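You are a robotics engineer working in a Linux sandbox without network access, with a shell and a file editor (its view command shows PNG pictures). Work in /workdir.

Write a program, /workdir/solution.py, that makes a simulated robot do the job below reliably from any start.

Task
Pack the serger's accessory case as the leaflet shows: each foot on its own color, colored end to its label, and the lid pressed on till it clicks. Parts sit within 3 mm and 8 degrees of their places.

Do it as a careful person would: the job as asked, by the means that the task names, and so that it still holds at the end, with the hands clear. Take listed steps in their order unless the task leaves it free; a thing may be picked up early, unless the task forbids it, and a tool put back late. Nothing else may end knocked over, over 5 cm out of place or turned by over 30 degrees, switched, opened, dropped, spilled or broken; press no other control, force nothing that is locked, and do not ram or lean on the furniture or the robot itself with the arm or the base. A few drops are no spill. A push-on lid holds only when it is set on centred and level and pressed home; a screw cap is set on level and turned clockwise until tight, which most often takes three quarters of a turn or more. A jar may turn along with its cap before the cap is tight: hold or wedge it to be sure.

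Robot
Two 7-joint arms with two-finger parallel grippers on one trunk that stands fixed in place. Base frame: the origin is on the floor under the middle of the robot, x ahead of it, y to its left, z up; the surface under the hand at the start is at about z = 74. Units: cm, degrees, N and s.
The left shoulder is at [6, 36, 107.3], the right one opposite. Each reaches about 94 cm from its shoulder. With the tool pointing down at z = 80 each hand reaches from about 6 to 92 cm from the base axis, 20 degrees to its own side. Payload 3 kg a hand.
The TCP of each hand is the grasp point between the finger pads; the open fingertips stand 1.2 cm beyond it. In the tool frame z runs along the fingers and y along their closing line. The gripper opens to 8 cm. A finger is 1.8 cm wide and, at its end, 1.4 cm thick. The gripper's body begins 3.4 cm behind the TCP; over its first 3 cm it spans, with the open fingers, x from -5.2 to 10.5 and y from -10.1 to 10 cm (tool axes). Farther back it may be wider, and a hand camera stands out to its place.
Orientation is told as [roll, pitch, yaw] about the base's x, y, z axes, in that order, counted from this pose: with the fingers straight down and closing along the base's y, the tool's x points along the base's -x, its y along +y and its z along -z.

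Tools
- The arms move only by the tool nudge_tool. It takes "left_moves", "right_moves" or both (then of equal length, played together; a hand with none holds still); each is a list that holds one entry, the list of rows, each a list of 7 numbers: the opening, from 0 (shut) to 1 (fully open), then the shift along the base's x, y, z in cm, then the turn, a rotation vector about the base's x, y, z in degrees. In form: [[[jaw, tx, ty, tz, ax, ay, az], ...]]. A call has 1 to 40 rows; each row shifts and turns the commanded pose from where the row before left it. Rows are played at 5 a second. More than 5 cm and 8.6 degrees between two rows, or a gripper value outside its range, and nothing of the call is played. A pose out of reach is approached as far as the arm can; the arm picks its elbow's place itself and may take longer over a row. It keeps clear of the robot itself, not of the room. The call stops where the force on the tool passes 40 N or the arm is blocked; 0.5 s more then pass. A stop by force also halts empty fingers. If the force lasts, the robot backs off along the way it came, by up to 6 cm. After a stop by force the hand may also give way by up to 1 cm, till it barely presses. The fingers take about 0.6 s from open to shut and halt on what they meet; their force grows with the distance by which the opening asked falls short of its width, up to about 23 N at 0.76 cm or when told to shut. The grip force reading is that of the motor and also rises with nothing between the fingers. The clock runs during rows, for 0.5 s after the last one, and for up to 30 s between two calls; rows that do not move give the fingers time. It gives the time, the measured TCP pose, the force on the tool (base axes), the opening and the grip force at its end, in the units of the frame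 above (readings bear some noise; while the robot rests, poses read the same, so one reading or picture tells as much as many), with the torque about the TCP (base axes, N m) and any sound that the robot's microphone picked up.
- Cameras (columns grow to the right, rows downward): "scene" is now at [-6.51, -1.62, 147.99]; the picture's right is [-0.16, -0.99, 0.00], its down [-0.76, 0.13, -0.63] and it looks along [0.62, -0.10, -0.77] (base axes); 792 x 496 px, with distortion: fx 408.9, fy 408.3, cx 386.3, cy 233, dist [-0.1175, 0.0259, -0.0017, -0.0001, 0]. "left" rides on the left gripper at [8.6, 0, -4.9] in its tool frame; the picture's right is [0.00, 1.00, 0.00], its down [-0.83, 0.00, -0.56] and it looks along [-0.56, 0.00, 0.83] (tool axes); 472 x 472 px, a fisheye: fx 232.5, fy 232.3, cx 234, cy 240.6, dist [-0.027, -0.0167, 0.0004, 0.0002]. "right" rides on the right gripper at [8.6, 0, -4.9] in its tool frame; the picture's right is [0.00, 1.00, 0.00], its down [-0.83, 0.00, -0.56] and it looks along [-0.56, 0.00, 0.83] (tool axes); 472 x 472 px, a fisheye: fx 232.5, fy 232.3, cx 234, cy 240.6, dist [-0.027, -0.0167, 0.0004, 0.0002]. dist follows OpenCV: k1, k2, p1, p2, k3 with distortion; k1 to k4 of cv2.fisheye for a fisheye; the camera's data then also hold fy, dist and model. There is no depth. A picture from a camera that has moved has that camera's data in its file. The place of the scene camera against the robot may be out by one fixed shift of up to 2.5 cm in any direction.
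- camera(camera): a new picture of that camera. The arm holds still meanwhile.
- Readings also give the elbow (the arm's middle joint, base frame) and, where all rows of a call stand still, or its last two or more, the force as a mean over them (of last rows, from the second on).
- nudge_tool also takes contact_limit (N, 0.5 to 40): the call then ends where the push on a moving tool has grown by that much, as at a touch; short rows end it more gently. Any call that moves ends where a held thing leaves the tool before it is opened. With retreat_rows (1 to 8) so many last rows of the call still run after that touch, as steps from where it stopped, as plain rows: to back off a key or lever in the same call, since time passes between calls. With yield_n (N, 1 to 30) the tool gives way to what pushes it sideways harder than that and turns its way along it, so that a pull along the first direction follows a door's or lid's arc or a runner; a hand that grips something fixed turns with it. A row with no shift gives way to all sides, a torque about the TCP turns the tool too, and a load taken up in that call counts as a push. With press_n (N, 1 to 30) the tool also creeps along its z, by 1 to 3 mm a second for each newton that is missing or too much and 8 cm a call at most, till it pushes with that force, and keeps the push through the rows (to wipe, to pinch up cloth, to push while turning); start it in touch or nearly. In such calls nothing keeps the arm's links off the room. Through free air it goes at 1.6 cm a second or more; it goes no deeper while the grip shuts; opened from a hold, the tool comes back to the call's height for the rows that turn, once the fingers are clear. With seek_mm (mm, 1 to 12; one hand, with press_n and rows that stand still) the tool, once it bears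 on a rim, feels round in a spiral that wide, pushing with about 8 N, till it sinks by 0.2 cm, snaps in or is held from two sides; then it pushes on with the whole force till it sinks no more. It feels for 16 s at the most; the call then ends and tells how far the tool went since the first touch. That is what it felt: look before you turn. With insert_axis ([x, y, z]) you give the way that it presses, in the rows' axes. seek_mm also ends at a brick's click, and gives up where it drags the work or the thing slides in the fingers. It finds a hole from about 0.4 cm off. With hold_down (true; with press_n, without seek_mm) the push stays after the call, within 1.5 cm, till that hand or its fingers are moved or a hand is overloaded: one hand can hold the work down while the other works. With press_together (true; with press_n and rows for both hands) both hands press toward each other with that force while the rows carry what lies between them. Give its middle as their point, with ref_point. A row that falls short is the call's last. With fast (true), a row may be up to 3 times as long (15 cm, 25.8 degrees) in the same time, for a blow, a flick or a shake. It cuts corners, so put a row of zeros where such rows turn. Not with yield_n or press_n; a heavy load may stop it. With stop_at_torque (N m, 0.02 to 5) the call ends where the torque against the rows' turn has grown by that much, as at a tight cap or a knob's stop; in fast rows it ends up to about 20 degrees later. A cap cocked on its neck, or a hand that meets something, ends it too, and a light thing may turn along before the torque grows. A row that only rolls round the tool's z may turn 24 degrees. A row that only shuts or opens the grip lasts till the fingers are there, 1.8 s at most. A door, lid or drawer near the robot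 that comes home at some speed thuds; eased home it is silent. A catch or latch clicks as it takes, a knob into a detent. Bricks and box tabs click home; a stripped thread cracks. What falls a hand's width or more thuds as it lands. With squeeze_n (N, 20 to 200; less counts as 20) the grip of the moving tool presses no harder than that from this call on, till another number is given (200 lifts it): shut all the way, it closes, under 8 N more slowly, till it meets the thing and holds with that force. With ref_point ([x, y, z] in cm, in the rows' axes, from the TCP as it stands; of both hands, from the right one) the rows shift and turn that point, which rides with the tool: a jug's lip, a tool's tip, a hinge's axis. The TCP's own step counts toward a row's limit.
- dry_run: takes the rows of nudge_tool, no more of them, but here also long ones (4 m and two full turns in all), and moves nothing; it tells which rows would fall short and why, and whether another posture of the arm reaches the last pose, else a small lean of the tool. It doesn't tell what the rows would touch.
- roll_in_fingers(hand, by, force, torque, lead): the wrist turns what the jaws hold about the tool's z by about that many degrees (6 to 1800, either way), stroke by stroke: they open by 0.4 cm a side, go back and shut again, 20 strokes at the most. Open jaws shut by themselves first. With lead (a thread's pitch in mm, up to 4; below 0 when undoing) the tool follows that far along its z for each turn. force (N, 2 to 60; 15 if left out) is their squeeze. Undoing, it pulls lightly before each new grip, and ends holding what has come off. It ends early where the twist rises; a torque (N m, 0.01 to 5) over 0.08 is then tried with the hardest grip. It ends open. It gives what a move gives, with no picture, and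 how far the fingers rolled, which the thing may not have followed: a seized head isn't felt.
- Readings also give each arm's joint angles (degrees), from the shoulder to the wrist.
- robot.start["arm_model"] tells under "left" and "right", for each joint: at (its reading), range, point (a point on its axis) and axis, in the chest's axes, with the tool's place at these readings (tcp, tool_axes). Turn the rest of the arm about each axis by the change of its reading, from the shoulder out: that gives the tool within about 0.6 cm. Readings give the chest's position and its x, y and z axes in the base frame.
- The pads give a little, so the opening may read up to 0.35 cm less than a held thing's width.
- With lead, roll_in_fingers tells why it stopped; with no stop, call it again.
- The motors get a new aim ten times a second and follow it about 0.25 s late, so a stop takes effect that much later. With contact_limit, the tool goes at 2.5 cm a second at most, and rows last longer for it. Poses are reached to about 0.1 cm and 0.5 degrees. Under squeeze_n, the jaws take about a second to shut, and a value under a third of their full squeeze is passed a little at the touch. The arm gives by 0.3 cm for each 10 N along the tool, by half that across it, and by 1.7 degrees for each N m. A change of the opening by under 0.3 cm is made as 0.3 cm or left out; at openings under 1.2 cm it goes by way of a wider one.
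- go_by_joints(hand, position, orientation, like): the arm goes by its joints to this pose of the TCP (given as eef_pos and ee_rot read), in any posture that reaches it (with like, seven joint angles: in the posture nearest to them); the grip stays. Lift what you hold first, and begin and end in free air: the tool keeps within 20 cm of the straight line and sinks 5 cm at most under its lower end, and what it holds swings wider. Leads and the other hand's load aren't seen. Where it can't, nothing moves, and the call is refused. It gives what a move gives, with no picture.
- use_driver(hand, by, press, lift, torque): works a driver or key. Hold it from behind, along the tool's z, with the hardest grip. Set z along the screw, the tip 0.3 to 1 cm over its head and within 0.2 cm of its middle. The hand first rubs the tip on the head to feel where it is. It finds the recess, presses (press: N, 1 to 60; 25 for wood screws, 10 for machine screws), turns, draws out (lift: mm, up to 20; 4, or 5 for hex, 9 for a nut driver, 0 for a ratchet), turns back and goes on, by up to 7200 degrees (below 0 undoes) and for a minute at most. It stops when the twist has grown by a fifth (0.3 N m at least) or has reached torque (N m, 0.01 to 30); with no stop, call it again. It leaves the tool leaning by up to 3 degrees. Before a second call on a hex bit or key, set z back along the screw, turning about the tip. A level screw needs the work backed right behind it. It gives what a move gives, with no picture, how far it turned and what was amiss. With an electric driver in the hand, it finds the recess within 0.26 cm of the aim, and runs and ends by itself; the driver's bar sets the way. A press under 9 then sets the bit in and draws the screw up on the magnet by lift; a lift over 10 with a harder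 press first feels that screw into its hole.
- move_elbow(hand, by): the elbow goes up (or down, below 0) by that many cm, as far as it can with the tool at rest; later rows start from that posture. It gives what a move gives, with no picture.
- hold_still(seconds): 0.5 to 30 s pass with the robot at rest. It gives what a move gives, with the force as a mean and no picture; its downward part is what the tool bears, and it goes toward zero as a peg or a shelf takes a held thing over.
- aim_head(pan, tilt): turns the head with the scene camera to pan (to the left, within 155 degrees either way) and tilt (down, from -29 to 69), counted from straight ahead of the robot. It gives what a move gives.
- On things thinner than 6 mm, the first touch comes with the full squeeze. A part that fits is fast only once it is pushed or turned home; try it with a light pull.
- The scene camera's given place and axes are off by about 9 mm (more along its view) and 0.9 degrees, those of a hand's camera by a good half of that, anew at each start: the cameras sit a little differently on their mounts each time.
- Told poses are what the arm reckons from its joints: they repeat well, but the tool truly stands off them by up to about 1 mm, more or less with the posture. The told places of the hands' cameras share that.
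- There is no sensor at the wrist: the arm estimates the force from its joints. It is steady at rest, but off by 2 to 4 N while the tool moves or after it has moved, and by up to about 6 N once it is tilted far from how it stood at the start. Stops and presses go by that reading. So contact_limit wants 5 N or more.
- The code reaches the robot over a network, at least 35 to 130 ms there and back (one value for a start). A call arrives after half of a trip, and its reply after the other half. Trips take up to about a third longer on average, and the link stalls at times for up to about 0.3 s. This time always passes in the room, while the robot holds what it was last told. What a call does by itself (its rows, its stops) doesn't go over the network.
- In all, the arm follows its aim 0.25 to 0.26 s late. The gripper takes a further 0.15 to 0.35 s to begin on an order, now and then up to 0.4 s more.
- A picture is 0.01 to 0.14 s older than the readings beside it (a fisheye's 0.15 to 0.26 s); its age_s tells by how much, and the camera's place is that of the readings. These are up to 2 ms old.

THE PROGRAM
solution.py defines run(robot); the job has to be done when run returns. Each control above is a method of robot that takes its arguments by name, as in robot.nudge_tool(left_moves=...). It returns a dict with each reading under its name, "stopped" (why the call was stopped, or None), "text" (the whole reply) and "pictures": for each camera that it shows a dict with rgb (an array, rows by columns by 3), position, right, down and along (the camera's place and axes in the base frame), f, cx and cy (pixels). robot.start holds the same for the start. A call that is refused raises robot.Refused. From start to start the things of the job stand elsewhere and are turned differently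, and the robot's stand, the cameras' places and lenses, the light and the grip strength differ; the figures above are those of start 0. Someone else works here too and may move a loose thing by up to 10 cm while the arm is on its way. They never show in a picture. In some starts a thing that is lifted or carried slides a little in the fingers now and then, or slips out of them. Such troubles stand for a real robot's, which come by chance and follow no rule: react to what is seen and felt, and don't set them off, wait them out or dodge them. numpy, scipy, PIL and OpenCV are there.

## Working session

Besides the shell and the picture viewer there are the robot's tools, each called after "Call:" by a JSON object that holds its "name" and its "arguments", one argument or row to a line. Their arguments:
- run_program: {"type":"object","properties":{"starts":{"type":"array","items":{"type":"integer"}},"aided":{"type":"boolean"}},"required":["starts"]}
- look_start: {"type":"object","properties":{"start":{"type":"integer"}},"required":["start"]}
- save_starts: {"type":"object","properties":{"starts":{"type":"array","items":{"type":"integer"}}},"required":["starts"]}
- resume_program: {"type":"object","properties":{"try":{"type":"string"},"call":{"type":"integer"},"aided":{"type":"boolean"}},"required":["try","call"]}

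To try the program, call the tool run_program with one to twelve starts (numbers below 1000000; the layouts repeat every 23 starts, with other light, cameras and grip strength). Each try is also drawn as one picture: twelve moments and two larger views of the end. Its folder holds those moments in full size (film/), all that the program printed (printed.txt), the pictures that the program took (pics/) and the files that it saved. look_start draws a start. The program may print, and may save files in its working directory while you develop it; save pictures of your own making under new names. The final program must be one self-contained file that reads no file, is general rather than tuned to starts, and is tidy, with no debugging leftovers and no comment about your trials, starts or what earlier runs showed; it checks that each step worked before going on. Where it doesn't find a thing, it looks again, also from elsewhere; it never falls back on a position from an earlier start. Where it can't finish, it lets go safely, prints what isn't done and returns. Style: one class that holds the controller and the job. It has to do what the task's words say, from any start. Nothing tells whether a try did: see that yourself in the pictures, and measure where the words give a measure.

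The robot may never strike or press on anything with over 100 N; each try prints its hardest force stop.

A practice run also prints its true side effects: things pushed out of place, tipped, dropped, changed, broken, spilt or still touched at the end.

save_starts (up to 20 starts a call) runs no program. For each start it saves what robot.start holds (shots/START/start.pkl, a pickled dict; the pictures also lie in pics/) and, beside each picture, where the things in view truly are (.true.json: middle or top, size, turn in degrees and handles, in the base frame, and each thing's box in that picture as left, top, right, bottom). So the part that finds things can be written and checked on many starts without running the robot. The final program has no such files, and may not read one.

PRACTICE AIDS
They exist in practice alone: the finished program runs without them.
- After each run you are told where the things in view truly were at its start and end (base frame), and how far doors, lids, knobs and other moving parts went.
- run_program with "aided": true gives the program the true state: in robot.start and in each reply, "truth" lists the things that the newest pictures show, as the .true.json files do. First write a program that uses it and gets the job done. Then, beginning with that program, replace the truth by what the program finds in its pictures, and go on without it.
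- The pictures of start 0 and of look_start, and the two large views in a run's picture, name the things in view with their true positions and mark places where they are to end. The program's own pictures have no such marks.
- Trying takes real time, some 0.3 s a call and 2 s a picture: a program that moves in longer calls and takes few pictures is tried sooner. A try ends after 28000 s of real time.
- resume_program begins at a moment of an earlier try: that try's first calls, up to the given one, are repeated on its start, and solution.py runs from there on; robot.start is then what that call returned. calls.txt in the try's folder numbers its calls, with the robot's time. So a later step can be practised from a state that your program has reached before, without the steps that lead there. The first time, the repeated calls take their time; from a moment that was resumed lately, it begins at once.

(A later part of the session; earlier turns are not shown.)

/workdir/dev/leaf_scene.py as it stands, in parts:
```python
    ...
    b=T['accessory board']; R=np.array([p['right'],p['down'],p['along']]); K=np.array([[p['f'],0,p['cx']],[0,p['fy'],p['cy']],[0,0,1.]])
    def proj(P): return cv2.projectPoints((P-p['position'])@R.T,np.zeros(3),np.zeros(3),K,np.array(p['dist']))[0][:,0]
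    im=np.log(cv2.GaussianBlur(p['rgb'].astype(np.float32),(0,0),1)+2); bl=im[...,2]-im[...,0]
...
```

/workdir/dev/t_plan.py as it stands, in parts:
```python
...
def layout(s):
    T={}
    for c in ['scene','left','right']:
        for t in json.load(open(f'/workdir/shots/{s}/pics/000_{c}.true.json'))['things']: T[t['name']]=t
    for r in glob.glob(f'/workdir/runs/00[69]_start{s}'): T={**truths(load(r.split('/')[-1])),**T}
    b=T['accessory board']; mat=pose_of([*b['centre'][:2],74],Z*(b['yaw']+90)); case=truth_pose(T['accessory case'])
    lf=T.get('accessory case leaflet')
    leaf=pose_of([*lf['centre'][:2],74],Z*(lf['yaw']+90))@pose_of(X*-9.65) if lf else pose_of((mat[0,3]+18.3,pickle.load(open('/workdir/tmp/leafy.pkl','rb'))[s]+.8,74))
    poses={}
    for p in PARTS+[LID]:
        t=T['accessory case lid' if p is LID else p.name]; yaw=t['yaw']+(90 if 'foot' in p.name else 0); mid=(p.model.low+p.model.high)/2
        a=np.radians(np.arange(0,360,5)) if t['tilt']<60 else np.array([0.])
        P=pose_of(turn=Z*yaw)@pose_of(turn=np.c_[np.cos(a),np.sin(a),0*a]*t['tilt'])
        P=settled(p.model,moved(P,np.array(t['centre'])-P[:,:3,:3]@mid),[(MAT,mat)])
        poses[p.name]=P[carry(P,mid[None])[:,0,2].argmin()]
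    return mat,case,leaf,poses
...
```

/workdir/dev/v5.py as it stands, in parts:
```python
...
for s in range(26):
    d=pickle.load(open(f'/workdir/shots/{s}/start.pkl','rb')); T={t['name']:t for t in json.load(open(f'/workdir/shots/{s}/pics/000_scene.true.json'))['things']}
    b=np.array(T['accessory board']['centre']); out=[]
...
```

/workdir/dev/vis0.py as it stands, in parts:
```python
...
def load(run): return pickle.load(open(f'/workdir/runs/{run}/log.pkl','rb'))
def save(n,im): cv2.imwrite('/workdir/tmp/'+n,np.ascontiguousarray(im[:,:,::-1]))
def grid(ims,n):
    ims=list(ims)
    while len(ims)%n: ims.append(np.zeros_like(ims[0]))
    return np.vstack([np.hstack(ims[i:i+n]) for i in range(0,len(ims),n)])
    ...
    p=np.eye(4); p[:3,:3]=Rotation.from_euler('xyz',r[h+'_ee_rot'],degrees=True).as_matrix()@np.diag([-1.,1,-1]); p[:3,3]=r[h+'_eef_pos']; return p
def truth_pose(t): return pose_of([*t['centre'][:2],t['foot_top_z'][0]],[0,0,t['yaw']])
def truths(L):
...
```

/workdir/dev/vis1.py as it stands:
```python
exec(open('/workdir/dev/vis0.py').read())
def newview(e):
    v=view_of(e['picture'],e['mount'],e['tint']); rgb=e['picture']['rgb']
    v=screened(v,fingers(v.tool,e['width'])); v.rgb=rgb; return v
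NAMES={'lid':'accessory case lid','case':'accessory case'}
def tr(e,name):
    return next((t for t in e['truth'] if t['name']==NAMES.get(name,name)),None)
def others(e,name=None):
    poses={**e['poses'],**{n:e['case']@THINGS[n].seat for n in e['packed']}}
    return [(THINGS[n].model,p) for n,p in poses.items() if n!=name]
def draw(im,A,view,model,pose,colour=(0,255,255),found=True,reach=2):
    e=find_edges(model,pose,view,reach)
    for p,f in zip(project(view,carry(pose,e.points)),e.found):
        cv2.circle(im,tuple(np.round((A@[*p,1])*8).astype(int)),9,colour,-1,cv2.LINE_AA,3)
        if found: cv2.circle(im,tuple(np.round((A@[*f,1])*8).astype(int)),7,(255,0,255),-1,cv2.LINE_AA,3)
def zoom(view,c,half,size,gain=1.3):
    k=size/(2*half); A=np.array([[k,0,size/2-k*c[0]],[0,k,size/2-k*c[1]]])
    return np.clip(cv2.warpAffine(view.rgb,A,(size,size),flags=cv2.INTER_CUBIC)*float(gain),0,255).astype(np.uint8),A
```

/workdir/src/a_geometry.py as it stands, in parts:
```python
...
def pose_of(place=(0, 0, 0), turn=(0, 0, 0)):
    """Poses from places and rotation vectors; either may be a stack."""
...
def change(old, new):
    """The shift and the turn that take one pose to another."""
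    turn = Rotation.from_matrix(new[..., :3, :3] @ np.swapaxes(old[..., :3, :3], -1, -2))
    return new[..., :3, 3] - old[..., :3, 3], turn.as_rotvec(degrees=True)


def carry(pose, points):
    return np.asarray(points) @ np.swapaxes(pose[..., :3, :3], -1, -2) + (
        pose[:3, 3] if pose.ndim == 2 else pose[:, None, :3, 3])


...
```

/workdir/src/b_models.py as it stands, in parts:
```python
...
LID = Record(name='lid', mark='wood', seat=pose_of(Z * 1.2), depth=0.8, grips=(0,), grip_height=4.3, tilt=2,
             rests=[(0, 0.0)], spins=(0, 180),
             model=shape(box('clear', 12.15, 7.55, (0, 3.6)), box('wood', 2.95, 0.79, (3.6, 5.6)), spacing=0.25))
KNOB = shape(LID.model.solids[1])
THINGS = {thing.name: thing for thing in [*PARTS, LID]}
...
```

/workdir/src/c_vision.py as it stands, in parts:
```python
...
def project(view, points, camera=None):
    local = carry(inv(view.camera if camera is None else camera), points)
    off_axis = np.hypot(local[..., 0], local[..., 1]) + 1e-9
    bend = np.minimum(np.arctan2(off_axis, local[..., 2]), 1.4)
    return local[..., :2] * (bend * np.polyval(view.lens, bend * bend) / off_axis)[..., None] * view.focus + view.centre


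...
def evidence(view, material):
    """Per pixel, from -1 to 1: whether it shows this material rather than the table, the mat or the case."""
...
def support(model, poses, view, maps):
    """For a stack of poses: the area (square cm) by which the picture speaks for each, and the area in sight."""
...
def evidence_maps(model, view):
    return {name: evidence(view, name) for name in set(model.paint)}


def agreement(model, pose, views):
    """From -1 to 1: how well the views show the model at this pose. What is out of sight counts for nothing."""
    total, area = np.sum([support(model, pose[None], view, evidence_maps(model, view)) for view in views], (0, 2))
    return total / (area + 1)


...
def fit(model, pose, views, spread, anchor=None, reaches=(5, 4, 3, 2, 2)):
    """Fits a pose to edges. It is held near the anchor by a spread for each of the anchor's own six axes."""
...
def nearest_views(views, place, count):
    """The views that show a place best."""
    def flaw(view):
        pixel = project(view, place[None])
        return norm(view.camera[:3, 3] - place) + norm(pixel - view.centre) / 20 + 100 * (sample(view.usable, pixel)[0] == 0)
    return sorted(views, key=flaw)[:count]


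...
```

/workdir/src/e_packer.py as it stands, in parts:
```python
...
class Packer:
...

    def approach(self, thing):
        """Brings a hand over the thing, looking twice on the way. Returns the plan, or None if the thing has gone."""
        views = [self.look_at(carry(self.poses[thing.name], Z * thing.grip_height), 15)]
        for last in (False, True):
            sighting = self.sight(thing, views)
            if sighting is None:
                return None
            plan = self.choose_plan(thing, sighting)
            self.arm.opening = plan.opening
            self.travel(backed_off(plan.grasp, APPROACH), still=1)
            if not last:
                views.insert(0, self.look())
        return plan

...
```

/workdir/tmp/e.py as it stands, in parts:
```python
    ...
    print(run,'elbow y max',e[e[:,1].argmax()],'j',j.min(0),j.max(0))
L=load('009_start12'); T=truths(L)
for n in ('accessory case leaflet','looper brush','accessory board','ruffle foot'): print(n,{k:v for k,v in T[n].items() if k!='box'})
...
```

View /workdir/tmp/a.png

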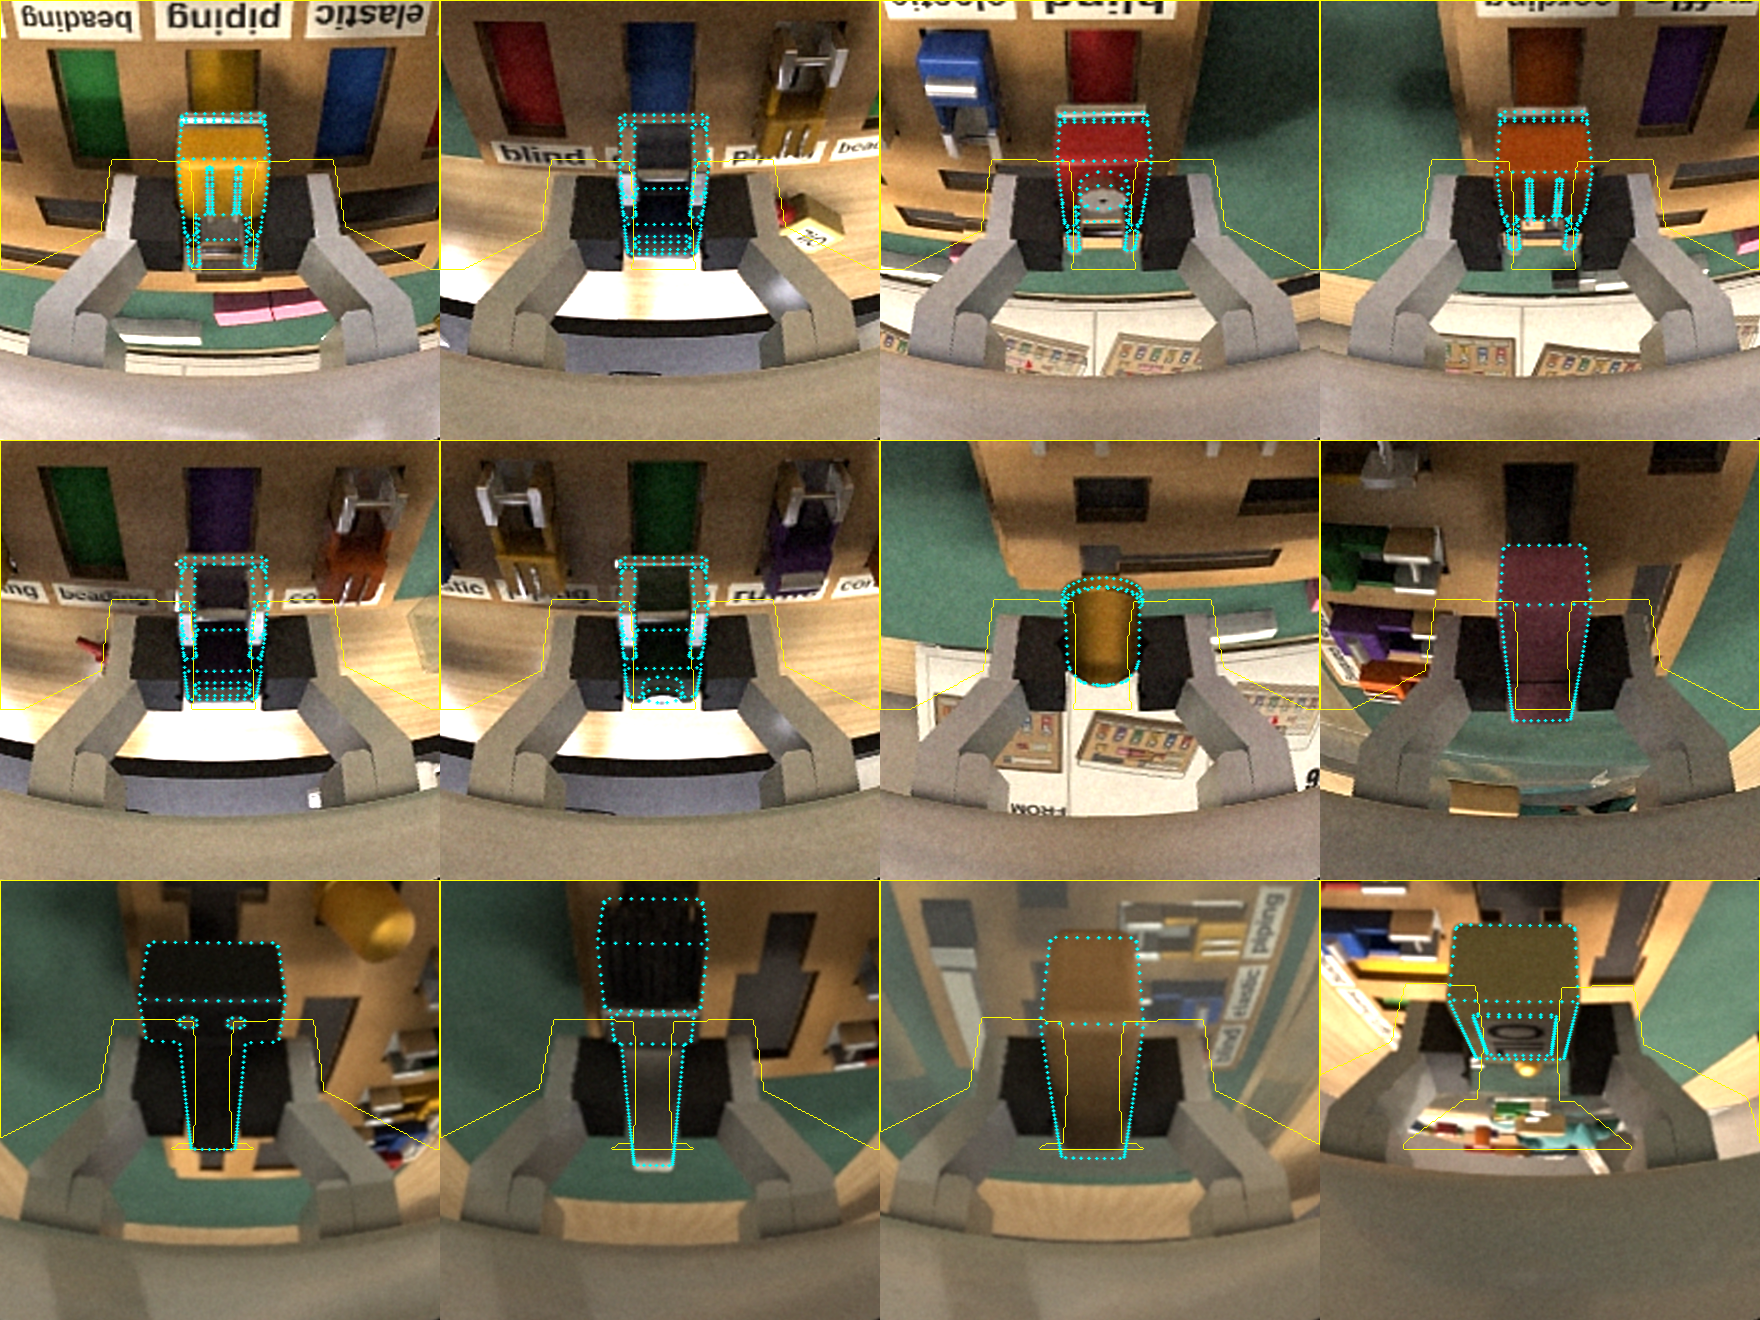

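```bash
cd /workdir && grep -E 'note lid|survey|calibrate|bearings' runs/011_start2/printed.txt | cut -c1-170 | head -14; python3 - <<'E'
exec(open('/workdir/dev/vis1.py').read())
L=load('011_start2'); S=[e for e in L if e['where'][0]=='survey'][:11]
t=next(tr(e,'lid') for e in S if tr(e,'lid')); print(t)
P=pose_of([*t['centre'][:2],t['foot_top_z'][0]],Z*t['yaw'])
V=[newview(e) for e in S]; ims=[]
for v in nearest_views(V,carry(P,Z*5),3):
    im,A=zoom(v,(236,236),236,600,1.2); draw(im,A,v,LID.model,P,found=False); ims.append(im)
    ims.append(cv2.resize(np.repeat(((evidence(v,'wood')+1)*127).astype(np.uint8)[...,None],3,2),(600,600)))
save('a.png',grid(ims[0::2]+ims[1::2],3))
E
```

```text
   5    10s r get_bearings case err [-0.72  0.04  0.  ] dyaw -1.0 tilt 0.0/0 mat [65.68  5.11 74.  ] (4.7s)
  19    32s r calibrate_camera [ 0.3   0.45 -0.52  0.52 -0.12  0.2 ] tint [ 0.06 -0.12] err [-0.23  0.09  0.  ] dyaw -0.4 tilt 0.0/0 (1.2s)
  34    58s l calibrate_camera [ 0.46  0.39 -1.21  0.06 -0.07 -0.29] tint [ 0.09 -0.14] err [-0.25 -0.14  0.  ] dyaw -0.7 tilt 0.0/0 (1.2s)
  57    86s r note lid w 6.1 ag 0.00 flat 1 at [24.5  6.1 74. ] err [-35.99  28.08  -0.9 ] dyaw -55.4 tilt 0.0/0 (0.0s)
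  57    86s r survey mat [65.9   4.94 73.98] leaflet [94.63  3.22 73.92] true [94.2, 3.5, 87.3] (45.8s)
 637   926s r note lid w 7.4 ag 0.41 flat 1 at [23.   8.3 74. ] err [-39.88  34.85  -0.9 ] dyaw -65.5 tilt 0.0/0 (0.0s)
 642   930s r note lid None (0.0s)
 667   965s l note lid w 6.4 ag 0.00 flat 1 at [24.6  6.  74. ] err [-38.32  32.53  -0.9 ] dyaw -55.0 tilt 0.0/0 (0.0s)
 667   965s l survey mat [65.93  4.86 73.99] leaflet [94.59  3.2  73.94] true [94.2, 3.5, 87.3] (14.0s)
 669   982s l note lid w 7.7 ag 0.59 flat 1 at [21.7 -4.2 74. ] err [-41.25  22.31  -0.9 ] dyaw -33.8 tilt 0.0/0 (0.0s)
 672   984s l note lid w 6.5 ag 0.52 flat 1 at [21.4 -2.7 74. ] err [-41.47  23.8   -0.9 ] dyaw -54.3 tilt 0.0/0 (0.0s)
 680   993s l note lid w 8.6 ag 0.36 flat 1 at [19.8 -6.6 74. ] err [-43.11  19.94  -0.9 ] dyaw -75.1 tilt 0.0/0 (0.0s)
 683   995s l note lid w 6.9 ag 0.44 flat 1 at [20.7 -7.7 74. ] err [-42.19  18.8   -0.9 ] dyaw -78.1 tilt 0.0/0 (0.0s)
 691  1005s l note lid w 7.4 ag 0.35 flat 1 at [ 22.  -11.9  74. ] err [-40.88  14.56  -0.9 ] dyaw -39.6 tilt 0.0/0 (0.0s)
{'name': 'accessory case lid', 'centre': [60.5, -22.0, 77.7], 'size': [24.3, 15.1, 5.6], 'yaw': -35.0, 'tilt': 0, 'foot_top_z': [74.9, 80.5]}
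```

View /workdir/tmp/a.png

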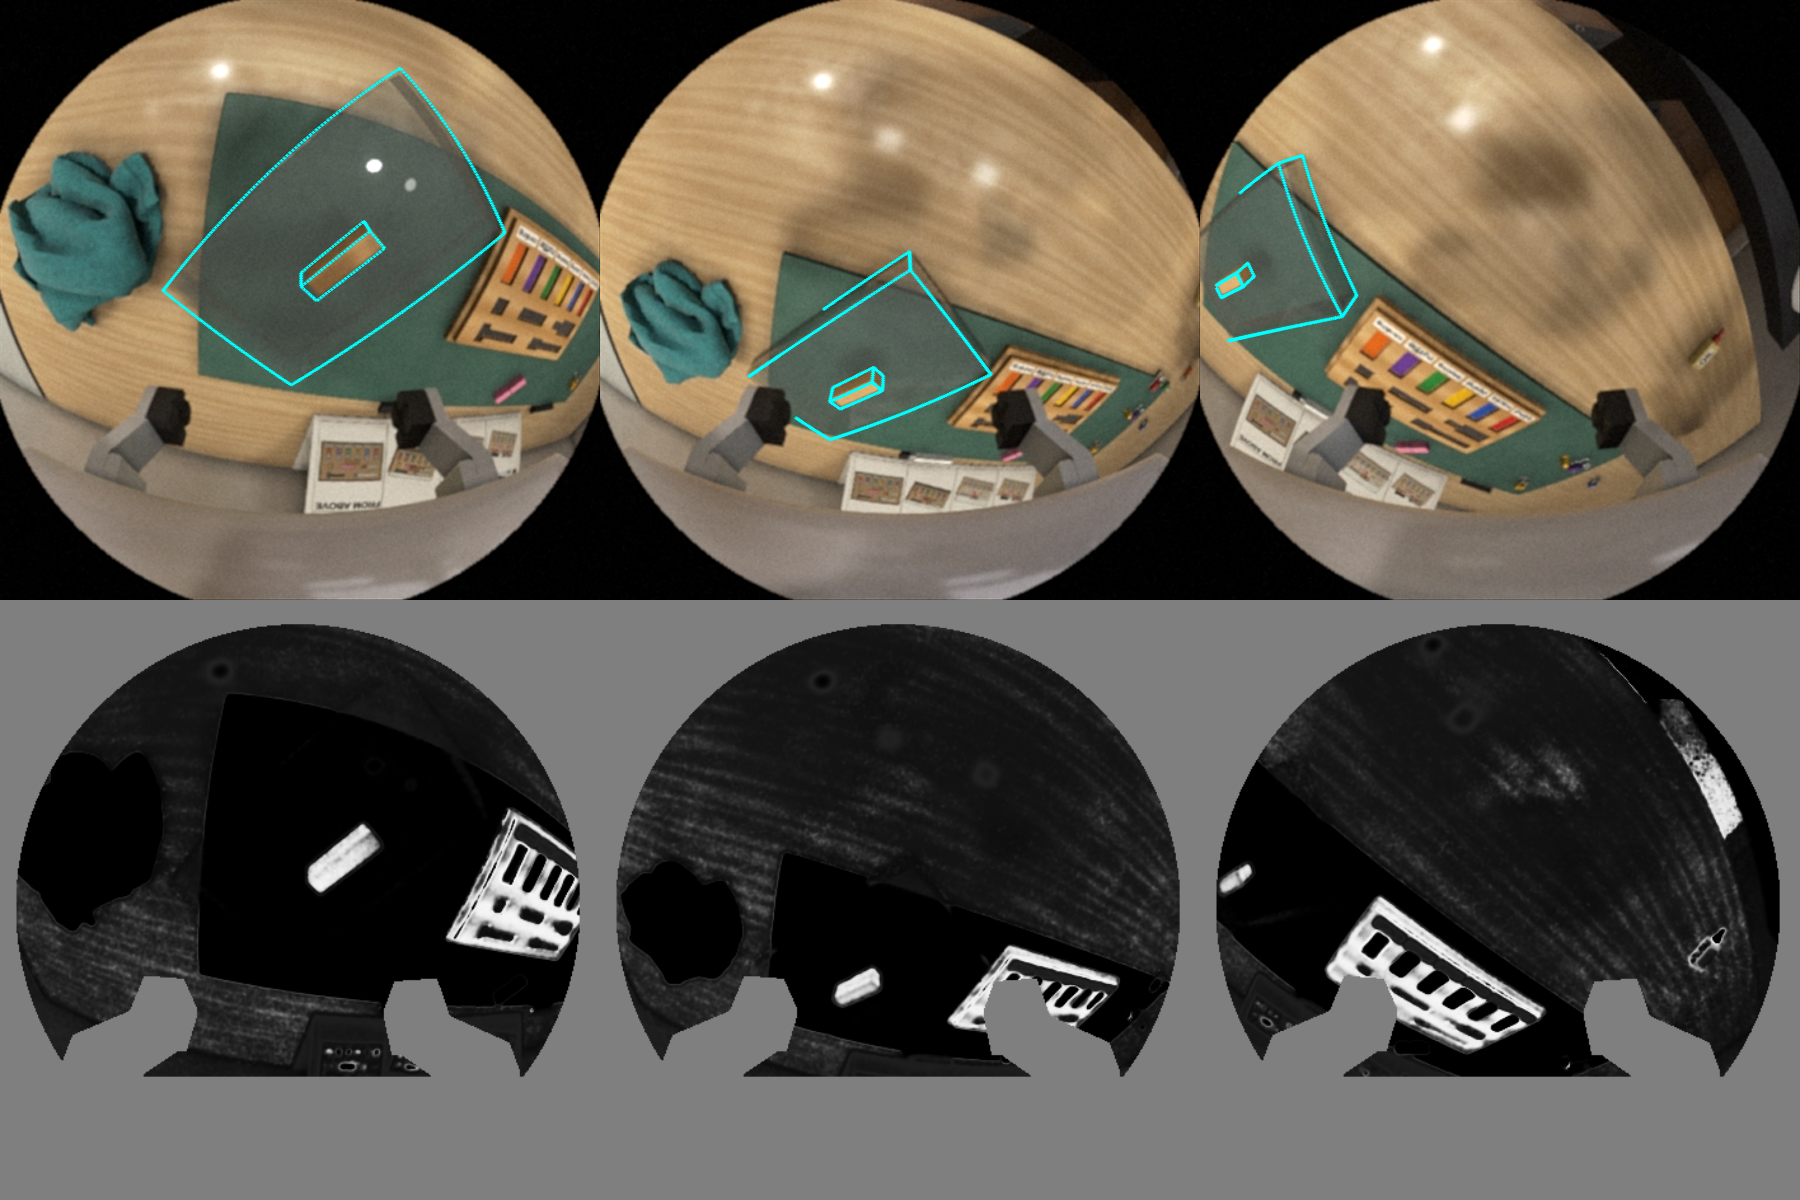

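```bash
cd /workdir && python3 - <<'E'
exec(open('/workdir/dev/vis0.py').read())
import json
ims=[]
for s in range(0,23,2):
    j=json.load(open(f'shots/{s}/pics/000_scene.json')); T=json.load(open(f'shots/{s}/pics/000_scene.true.json'))
    T=T if isinstance(T,list) else T.get('things',T)
    im=cv2.imread(f'shots/{s}/pics/000_scene.png')[:,:,::-1]
    xs,ys=np.meshgrid(np.arange(115,10,-.25),np.arange(85,-85,-.25),indexing='ij')
    P=np.stack([xs,ys,74+0*xs],-1).reshape(-1,3)-j['position']
    C=P@np.array([j['right'],j['down'],j['along']]).T
    uv,_=cv2.projectPoints(C,np.zeros(3),np.zeros(3),np.array([[j['f'],0,j['cx']],[0,j['fy'],j['cy']],[0,0,1]]),np.array(j['dist']))
    o=cv2.remap(im,uv.reshape(*xs.shape,2).astype(np.float32),None,cv2.INTER_LINEAR)
    for x in (20,30,40): cv2.line(o,(0,int((115-x)*4)),(680,int((115-x)*4)),(0,255,255),1)
    m=[t for t in T if t['name']=='accessory board']; cv2.putText(o,'%d %s'%(s,m[0]['centre'][:2] if m else ''),(5,20),0,.7,(255,255,0),2)
    ims.append(cv2.resize(o,None,fx=.75,fy=.75,interpolation=cv2.INTER_AREA))
save('a.png',grid(ims,3))
for s in range(23):
    T=json.load(open(f'shots/{s}/pics/000_scene.true.json')); T=T if isinstance(T,list) else T.get('things',T)
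    g={t['name']:t for t in T}; m=g.get('accessory board'); l=g.get('accessory case lid')
    parts=[t['centre'] for t in T if t['name'] in THINGS]
    if m: print(s,m['centre'][:2],'lid rel',l and np.round(np.subtract(l['centre'],m['centre'])[:2]),'parts min x %.0f rel %.0f'%(min(p[0] for p in parts),min(p[0] for p in parts)-m['centre'][0]),'y rel %.0f..%.0f'%(min(p[1] for p in parts)-m['centre'][1],max(p[1] for p in parts)-m['centre'][1]))
E
```

```text
0 [66.2, -9.0] lid rel [ -7. -25.] parts min x 40 rel -26 y rel -4..45
1 [66.0, -9.0] lid rel [  0. -26.] parts min x 37 rel -29 y rel -2..40
2 [66.1, 5.0] lid rel [ -6. -27.] parts min x 32 rel -34 y rel -10..46
3 [66.2, -4.0] lid rel [  4. -33.] parts min x 44 rel -22 y rel -9..46
4 [76.1, -9.7] lid rel [ -0. -29.] parts min x 59 rel -17 y rel -9..46
5 [65.9, -4.0] lid rel [  2. -28.] parts min x 45 rel -21 y rel 10..40
6 [66.2, 1.0] lid rel [  8. -27.] parts min x 38 rel -28 y rel -2..44
7 [71.2, -4.0] lid rel [  0. -24.] parts min x 44 rel -27 y rel -6..39
8 [66.4, 1.3] lid rel [ -6. -28.] parts min x 42 rel -25 y rel -9..39
9 [66.2, -4.0] lid rel [  0. -26.] parts min x 38 rel -28 y rel -6..44
10 [71.2, -4.0] lid rel [  0. -26.] parts min x 41 rel -30 y rel -1..42
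11 [66.2, -4.0] lid rel [ -8. -28.] parts min x 43 rel -23 y rel -8..45
12 [76.2, 1.0] lid rel [  3. -29.] parts min x 58 rel -19 y rel 6..44
13 [71.2, 1.0] lid rel [ -6. -30.] parts min x 54 rel -17 y rel 8..44
14 [66.2, 6.0] lid rel [  0. -26.] parts min x 35 rel -32 y rel -13..42
15 [66.0, 5.3] lid rel [ -1. -26.] parts min x 50 rel -16 y rel -12..37
16 [66.1, -9.7] lid rel [  0. -27.] parts min x 42 rel -24 y rel -2..40
17 [71.2, 1.0] lid rel [ -2. -26.] parts min x 50 rel -21 y rel -4..41
18 [71.2, 6.0] lid rel [ -6. -28.] parts min x 54 rel -17 y rel -21..45
19 [66.2, 6.0] lid rel [  3. -27.] parts min x 45 rel -21 y rel -12..44
20 [66.2, 6.0] lid rel [ -4. -28.] parts min x 40 rel -26 y rel -23..40
21 [67.3, -11.5] lid rel [ -9. -28.] parts min x 50 rel -17 y rel -22..39
22 [66.2, 6.0] lid rel [-14. -28.] parts min x 45 rel -22 y rel -13..40
```

View /workdir/tmp/a.png

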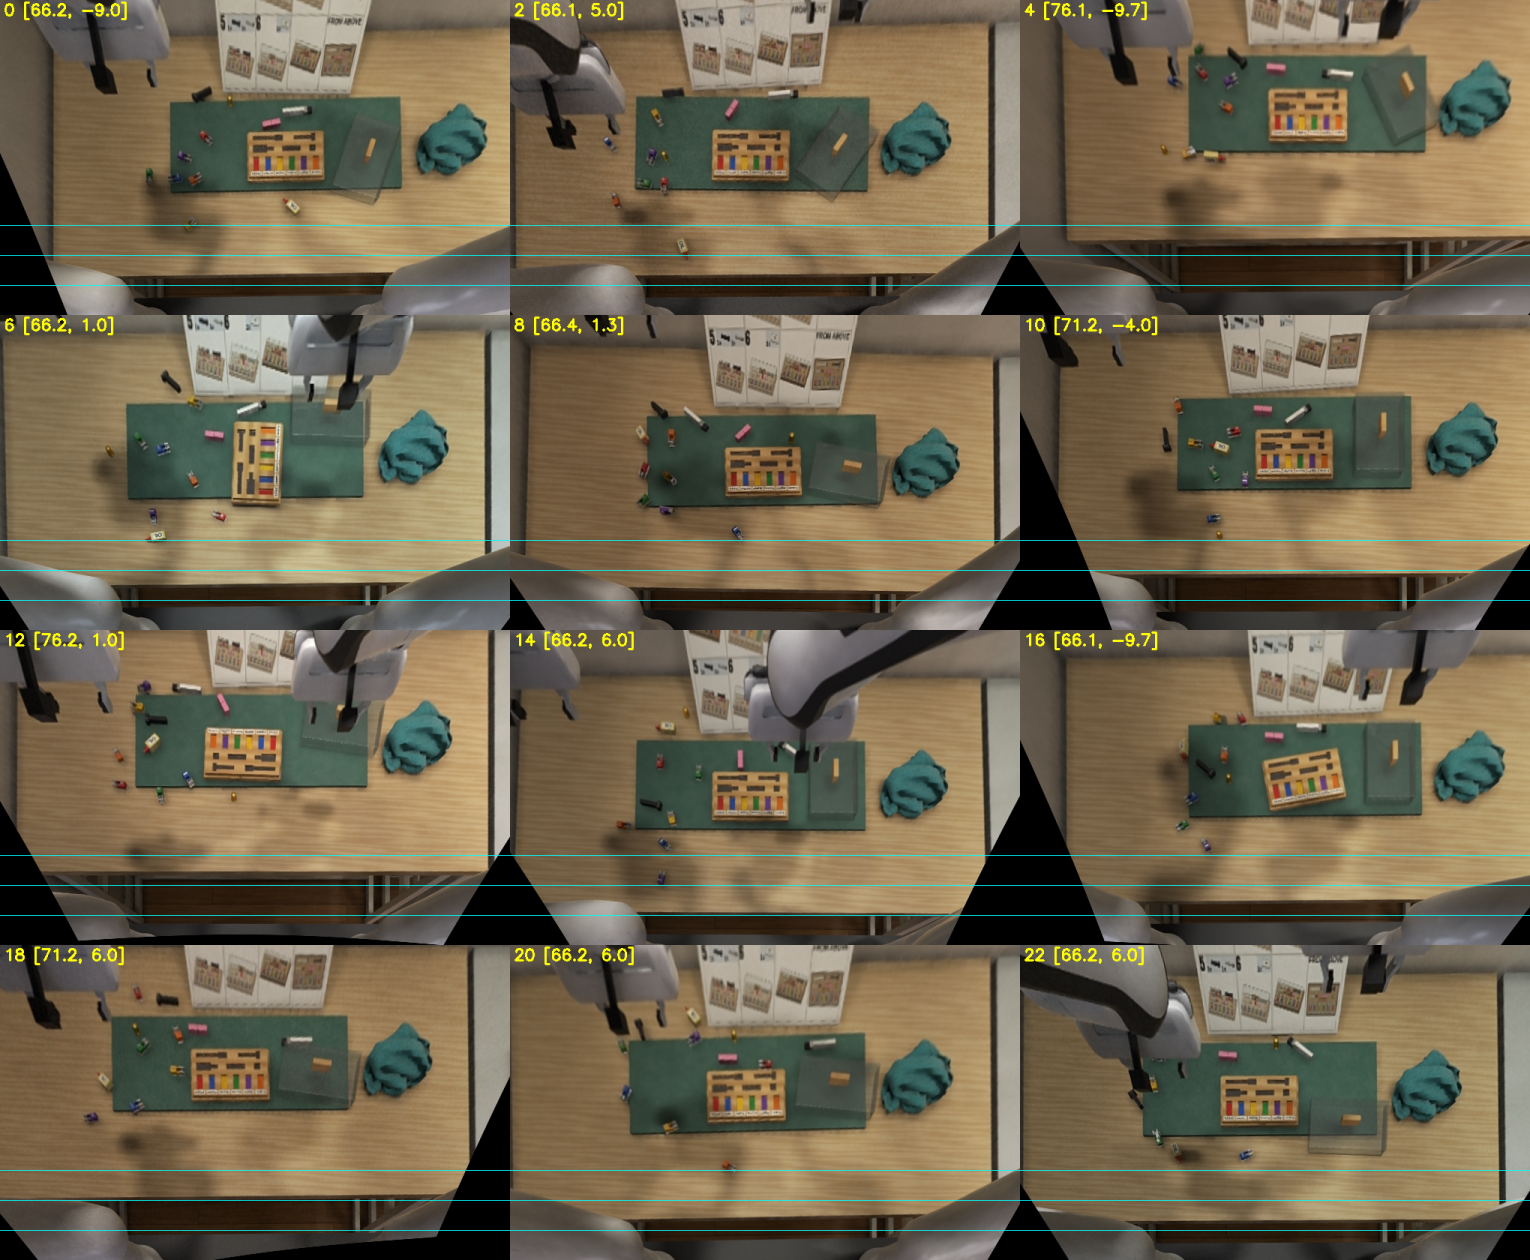

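```bash
cd /workdir
python3 - <<'E'
exec(open('/workdir/dev/vis1.py').read())
L=load('011_start0'); ims=[]
for e in L:
    if e['thing']=='lid' and e['where'][0]=='approach':
        t=tr(e,'lid'); P=pose_of([*t['centre'][:2],t['foot_top_z'][0]],Z*t['yaw']); v=newview(e)
        for m in (LID.model,KNOB):
            q=fit(m,P,[v],(0.4,0.4,.02,.1,.1,5)); print(np.r_[change(P,q)])
        print(agreement(LID.model,P,[v]),support(LID.model,P[None],v,evidence_maps(LID.model,v)))
        c=project(v,carry(P,Z*5)[None])[0]
        im,A=zoom(v,(236,220),220,880,1.2); draw(im,A,v,LID.model,P,found=True); ims.append(im)
        k=880/440; ev=cv2.warpAffine(np.repeat(((evidence(v,'wood')+1)*127).astype(np.uint8)[...,None],3,2),A,(880,880)); im[:220,:220]=cv2.resize(ev,(220,220))
save('a.png',grid(ims,2))
L=load('009_start1'); print([(l[0],l[1]) for l in L][:60])
E
```

```text
[-0.164 -0.05  -0.005  0.014  0.003  0.402]
[-0.192 -0.148 -0.003  0.005 -0.002  0.345]
0.32011673094043797 (array([4.621]), array([13.434]))
[ 0.248 -0.192 -0.006  0.002 -0.005  0.444]
[-0.188 -0.024 -0.005  0.001  0.    -0.323]
0.3312835186773234 (array([3.612]), array([9.904]))
[('over', 'left'), ('over', 'right'), ('hand', 'right'), ('hand', 'right'), ('hand', 'right'), ('case', 'left'), ('case', 'left'), ('case', 'left'), ('case', 'left'), ('case', 'left'), ('case', 'left'), ('case', 'left'), ('survey', 'left'), ('survey', 'left'), ('survey', 'left'), ('survey', 'left'), ('needle case', 'left'), ('needle case', 'left'), ('cording foot', 'left'), ('cording foot', 'left'), ('ruffle foot', 'left'), ('ruffle foot', 'left'), ('piping foot', 'left'), ('piping foot', 'left'), ('blind hem foot', 'left'), ('blind hem foot', 'left'), ('oil bottle', 'left'), ('oil bottle', 'left'), ('thimble', 'left'), ('thimble',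 'left'), ('needle inserter', 'left'), ('needle inserter', 'left'), ('beading foot', 'left'), ('beading foot', 'left'), ('elastic foot', 'left'), ('elastic foot', 'left'), ('case', 'right'), ('case', 'right'), ('case', 'right'), ('case', 'right'), ('case', 'right'), ('case', 'right'), ('case', 'right'), ('survey', 'right'), ('survey', 'right'), ('looper brush', 'right'), ('looper brush', 'right'), ('accessory case lid', 'right'), ('accessory case lid', 'right')]
```

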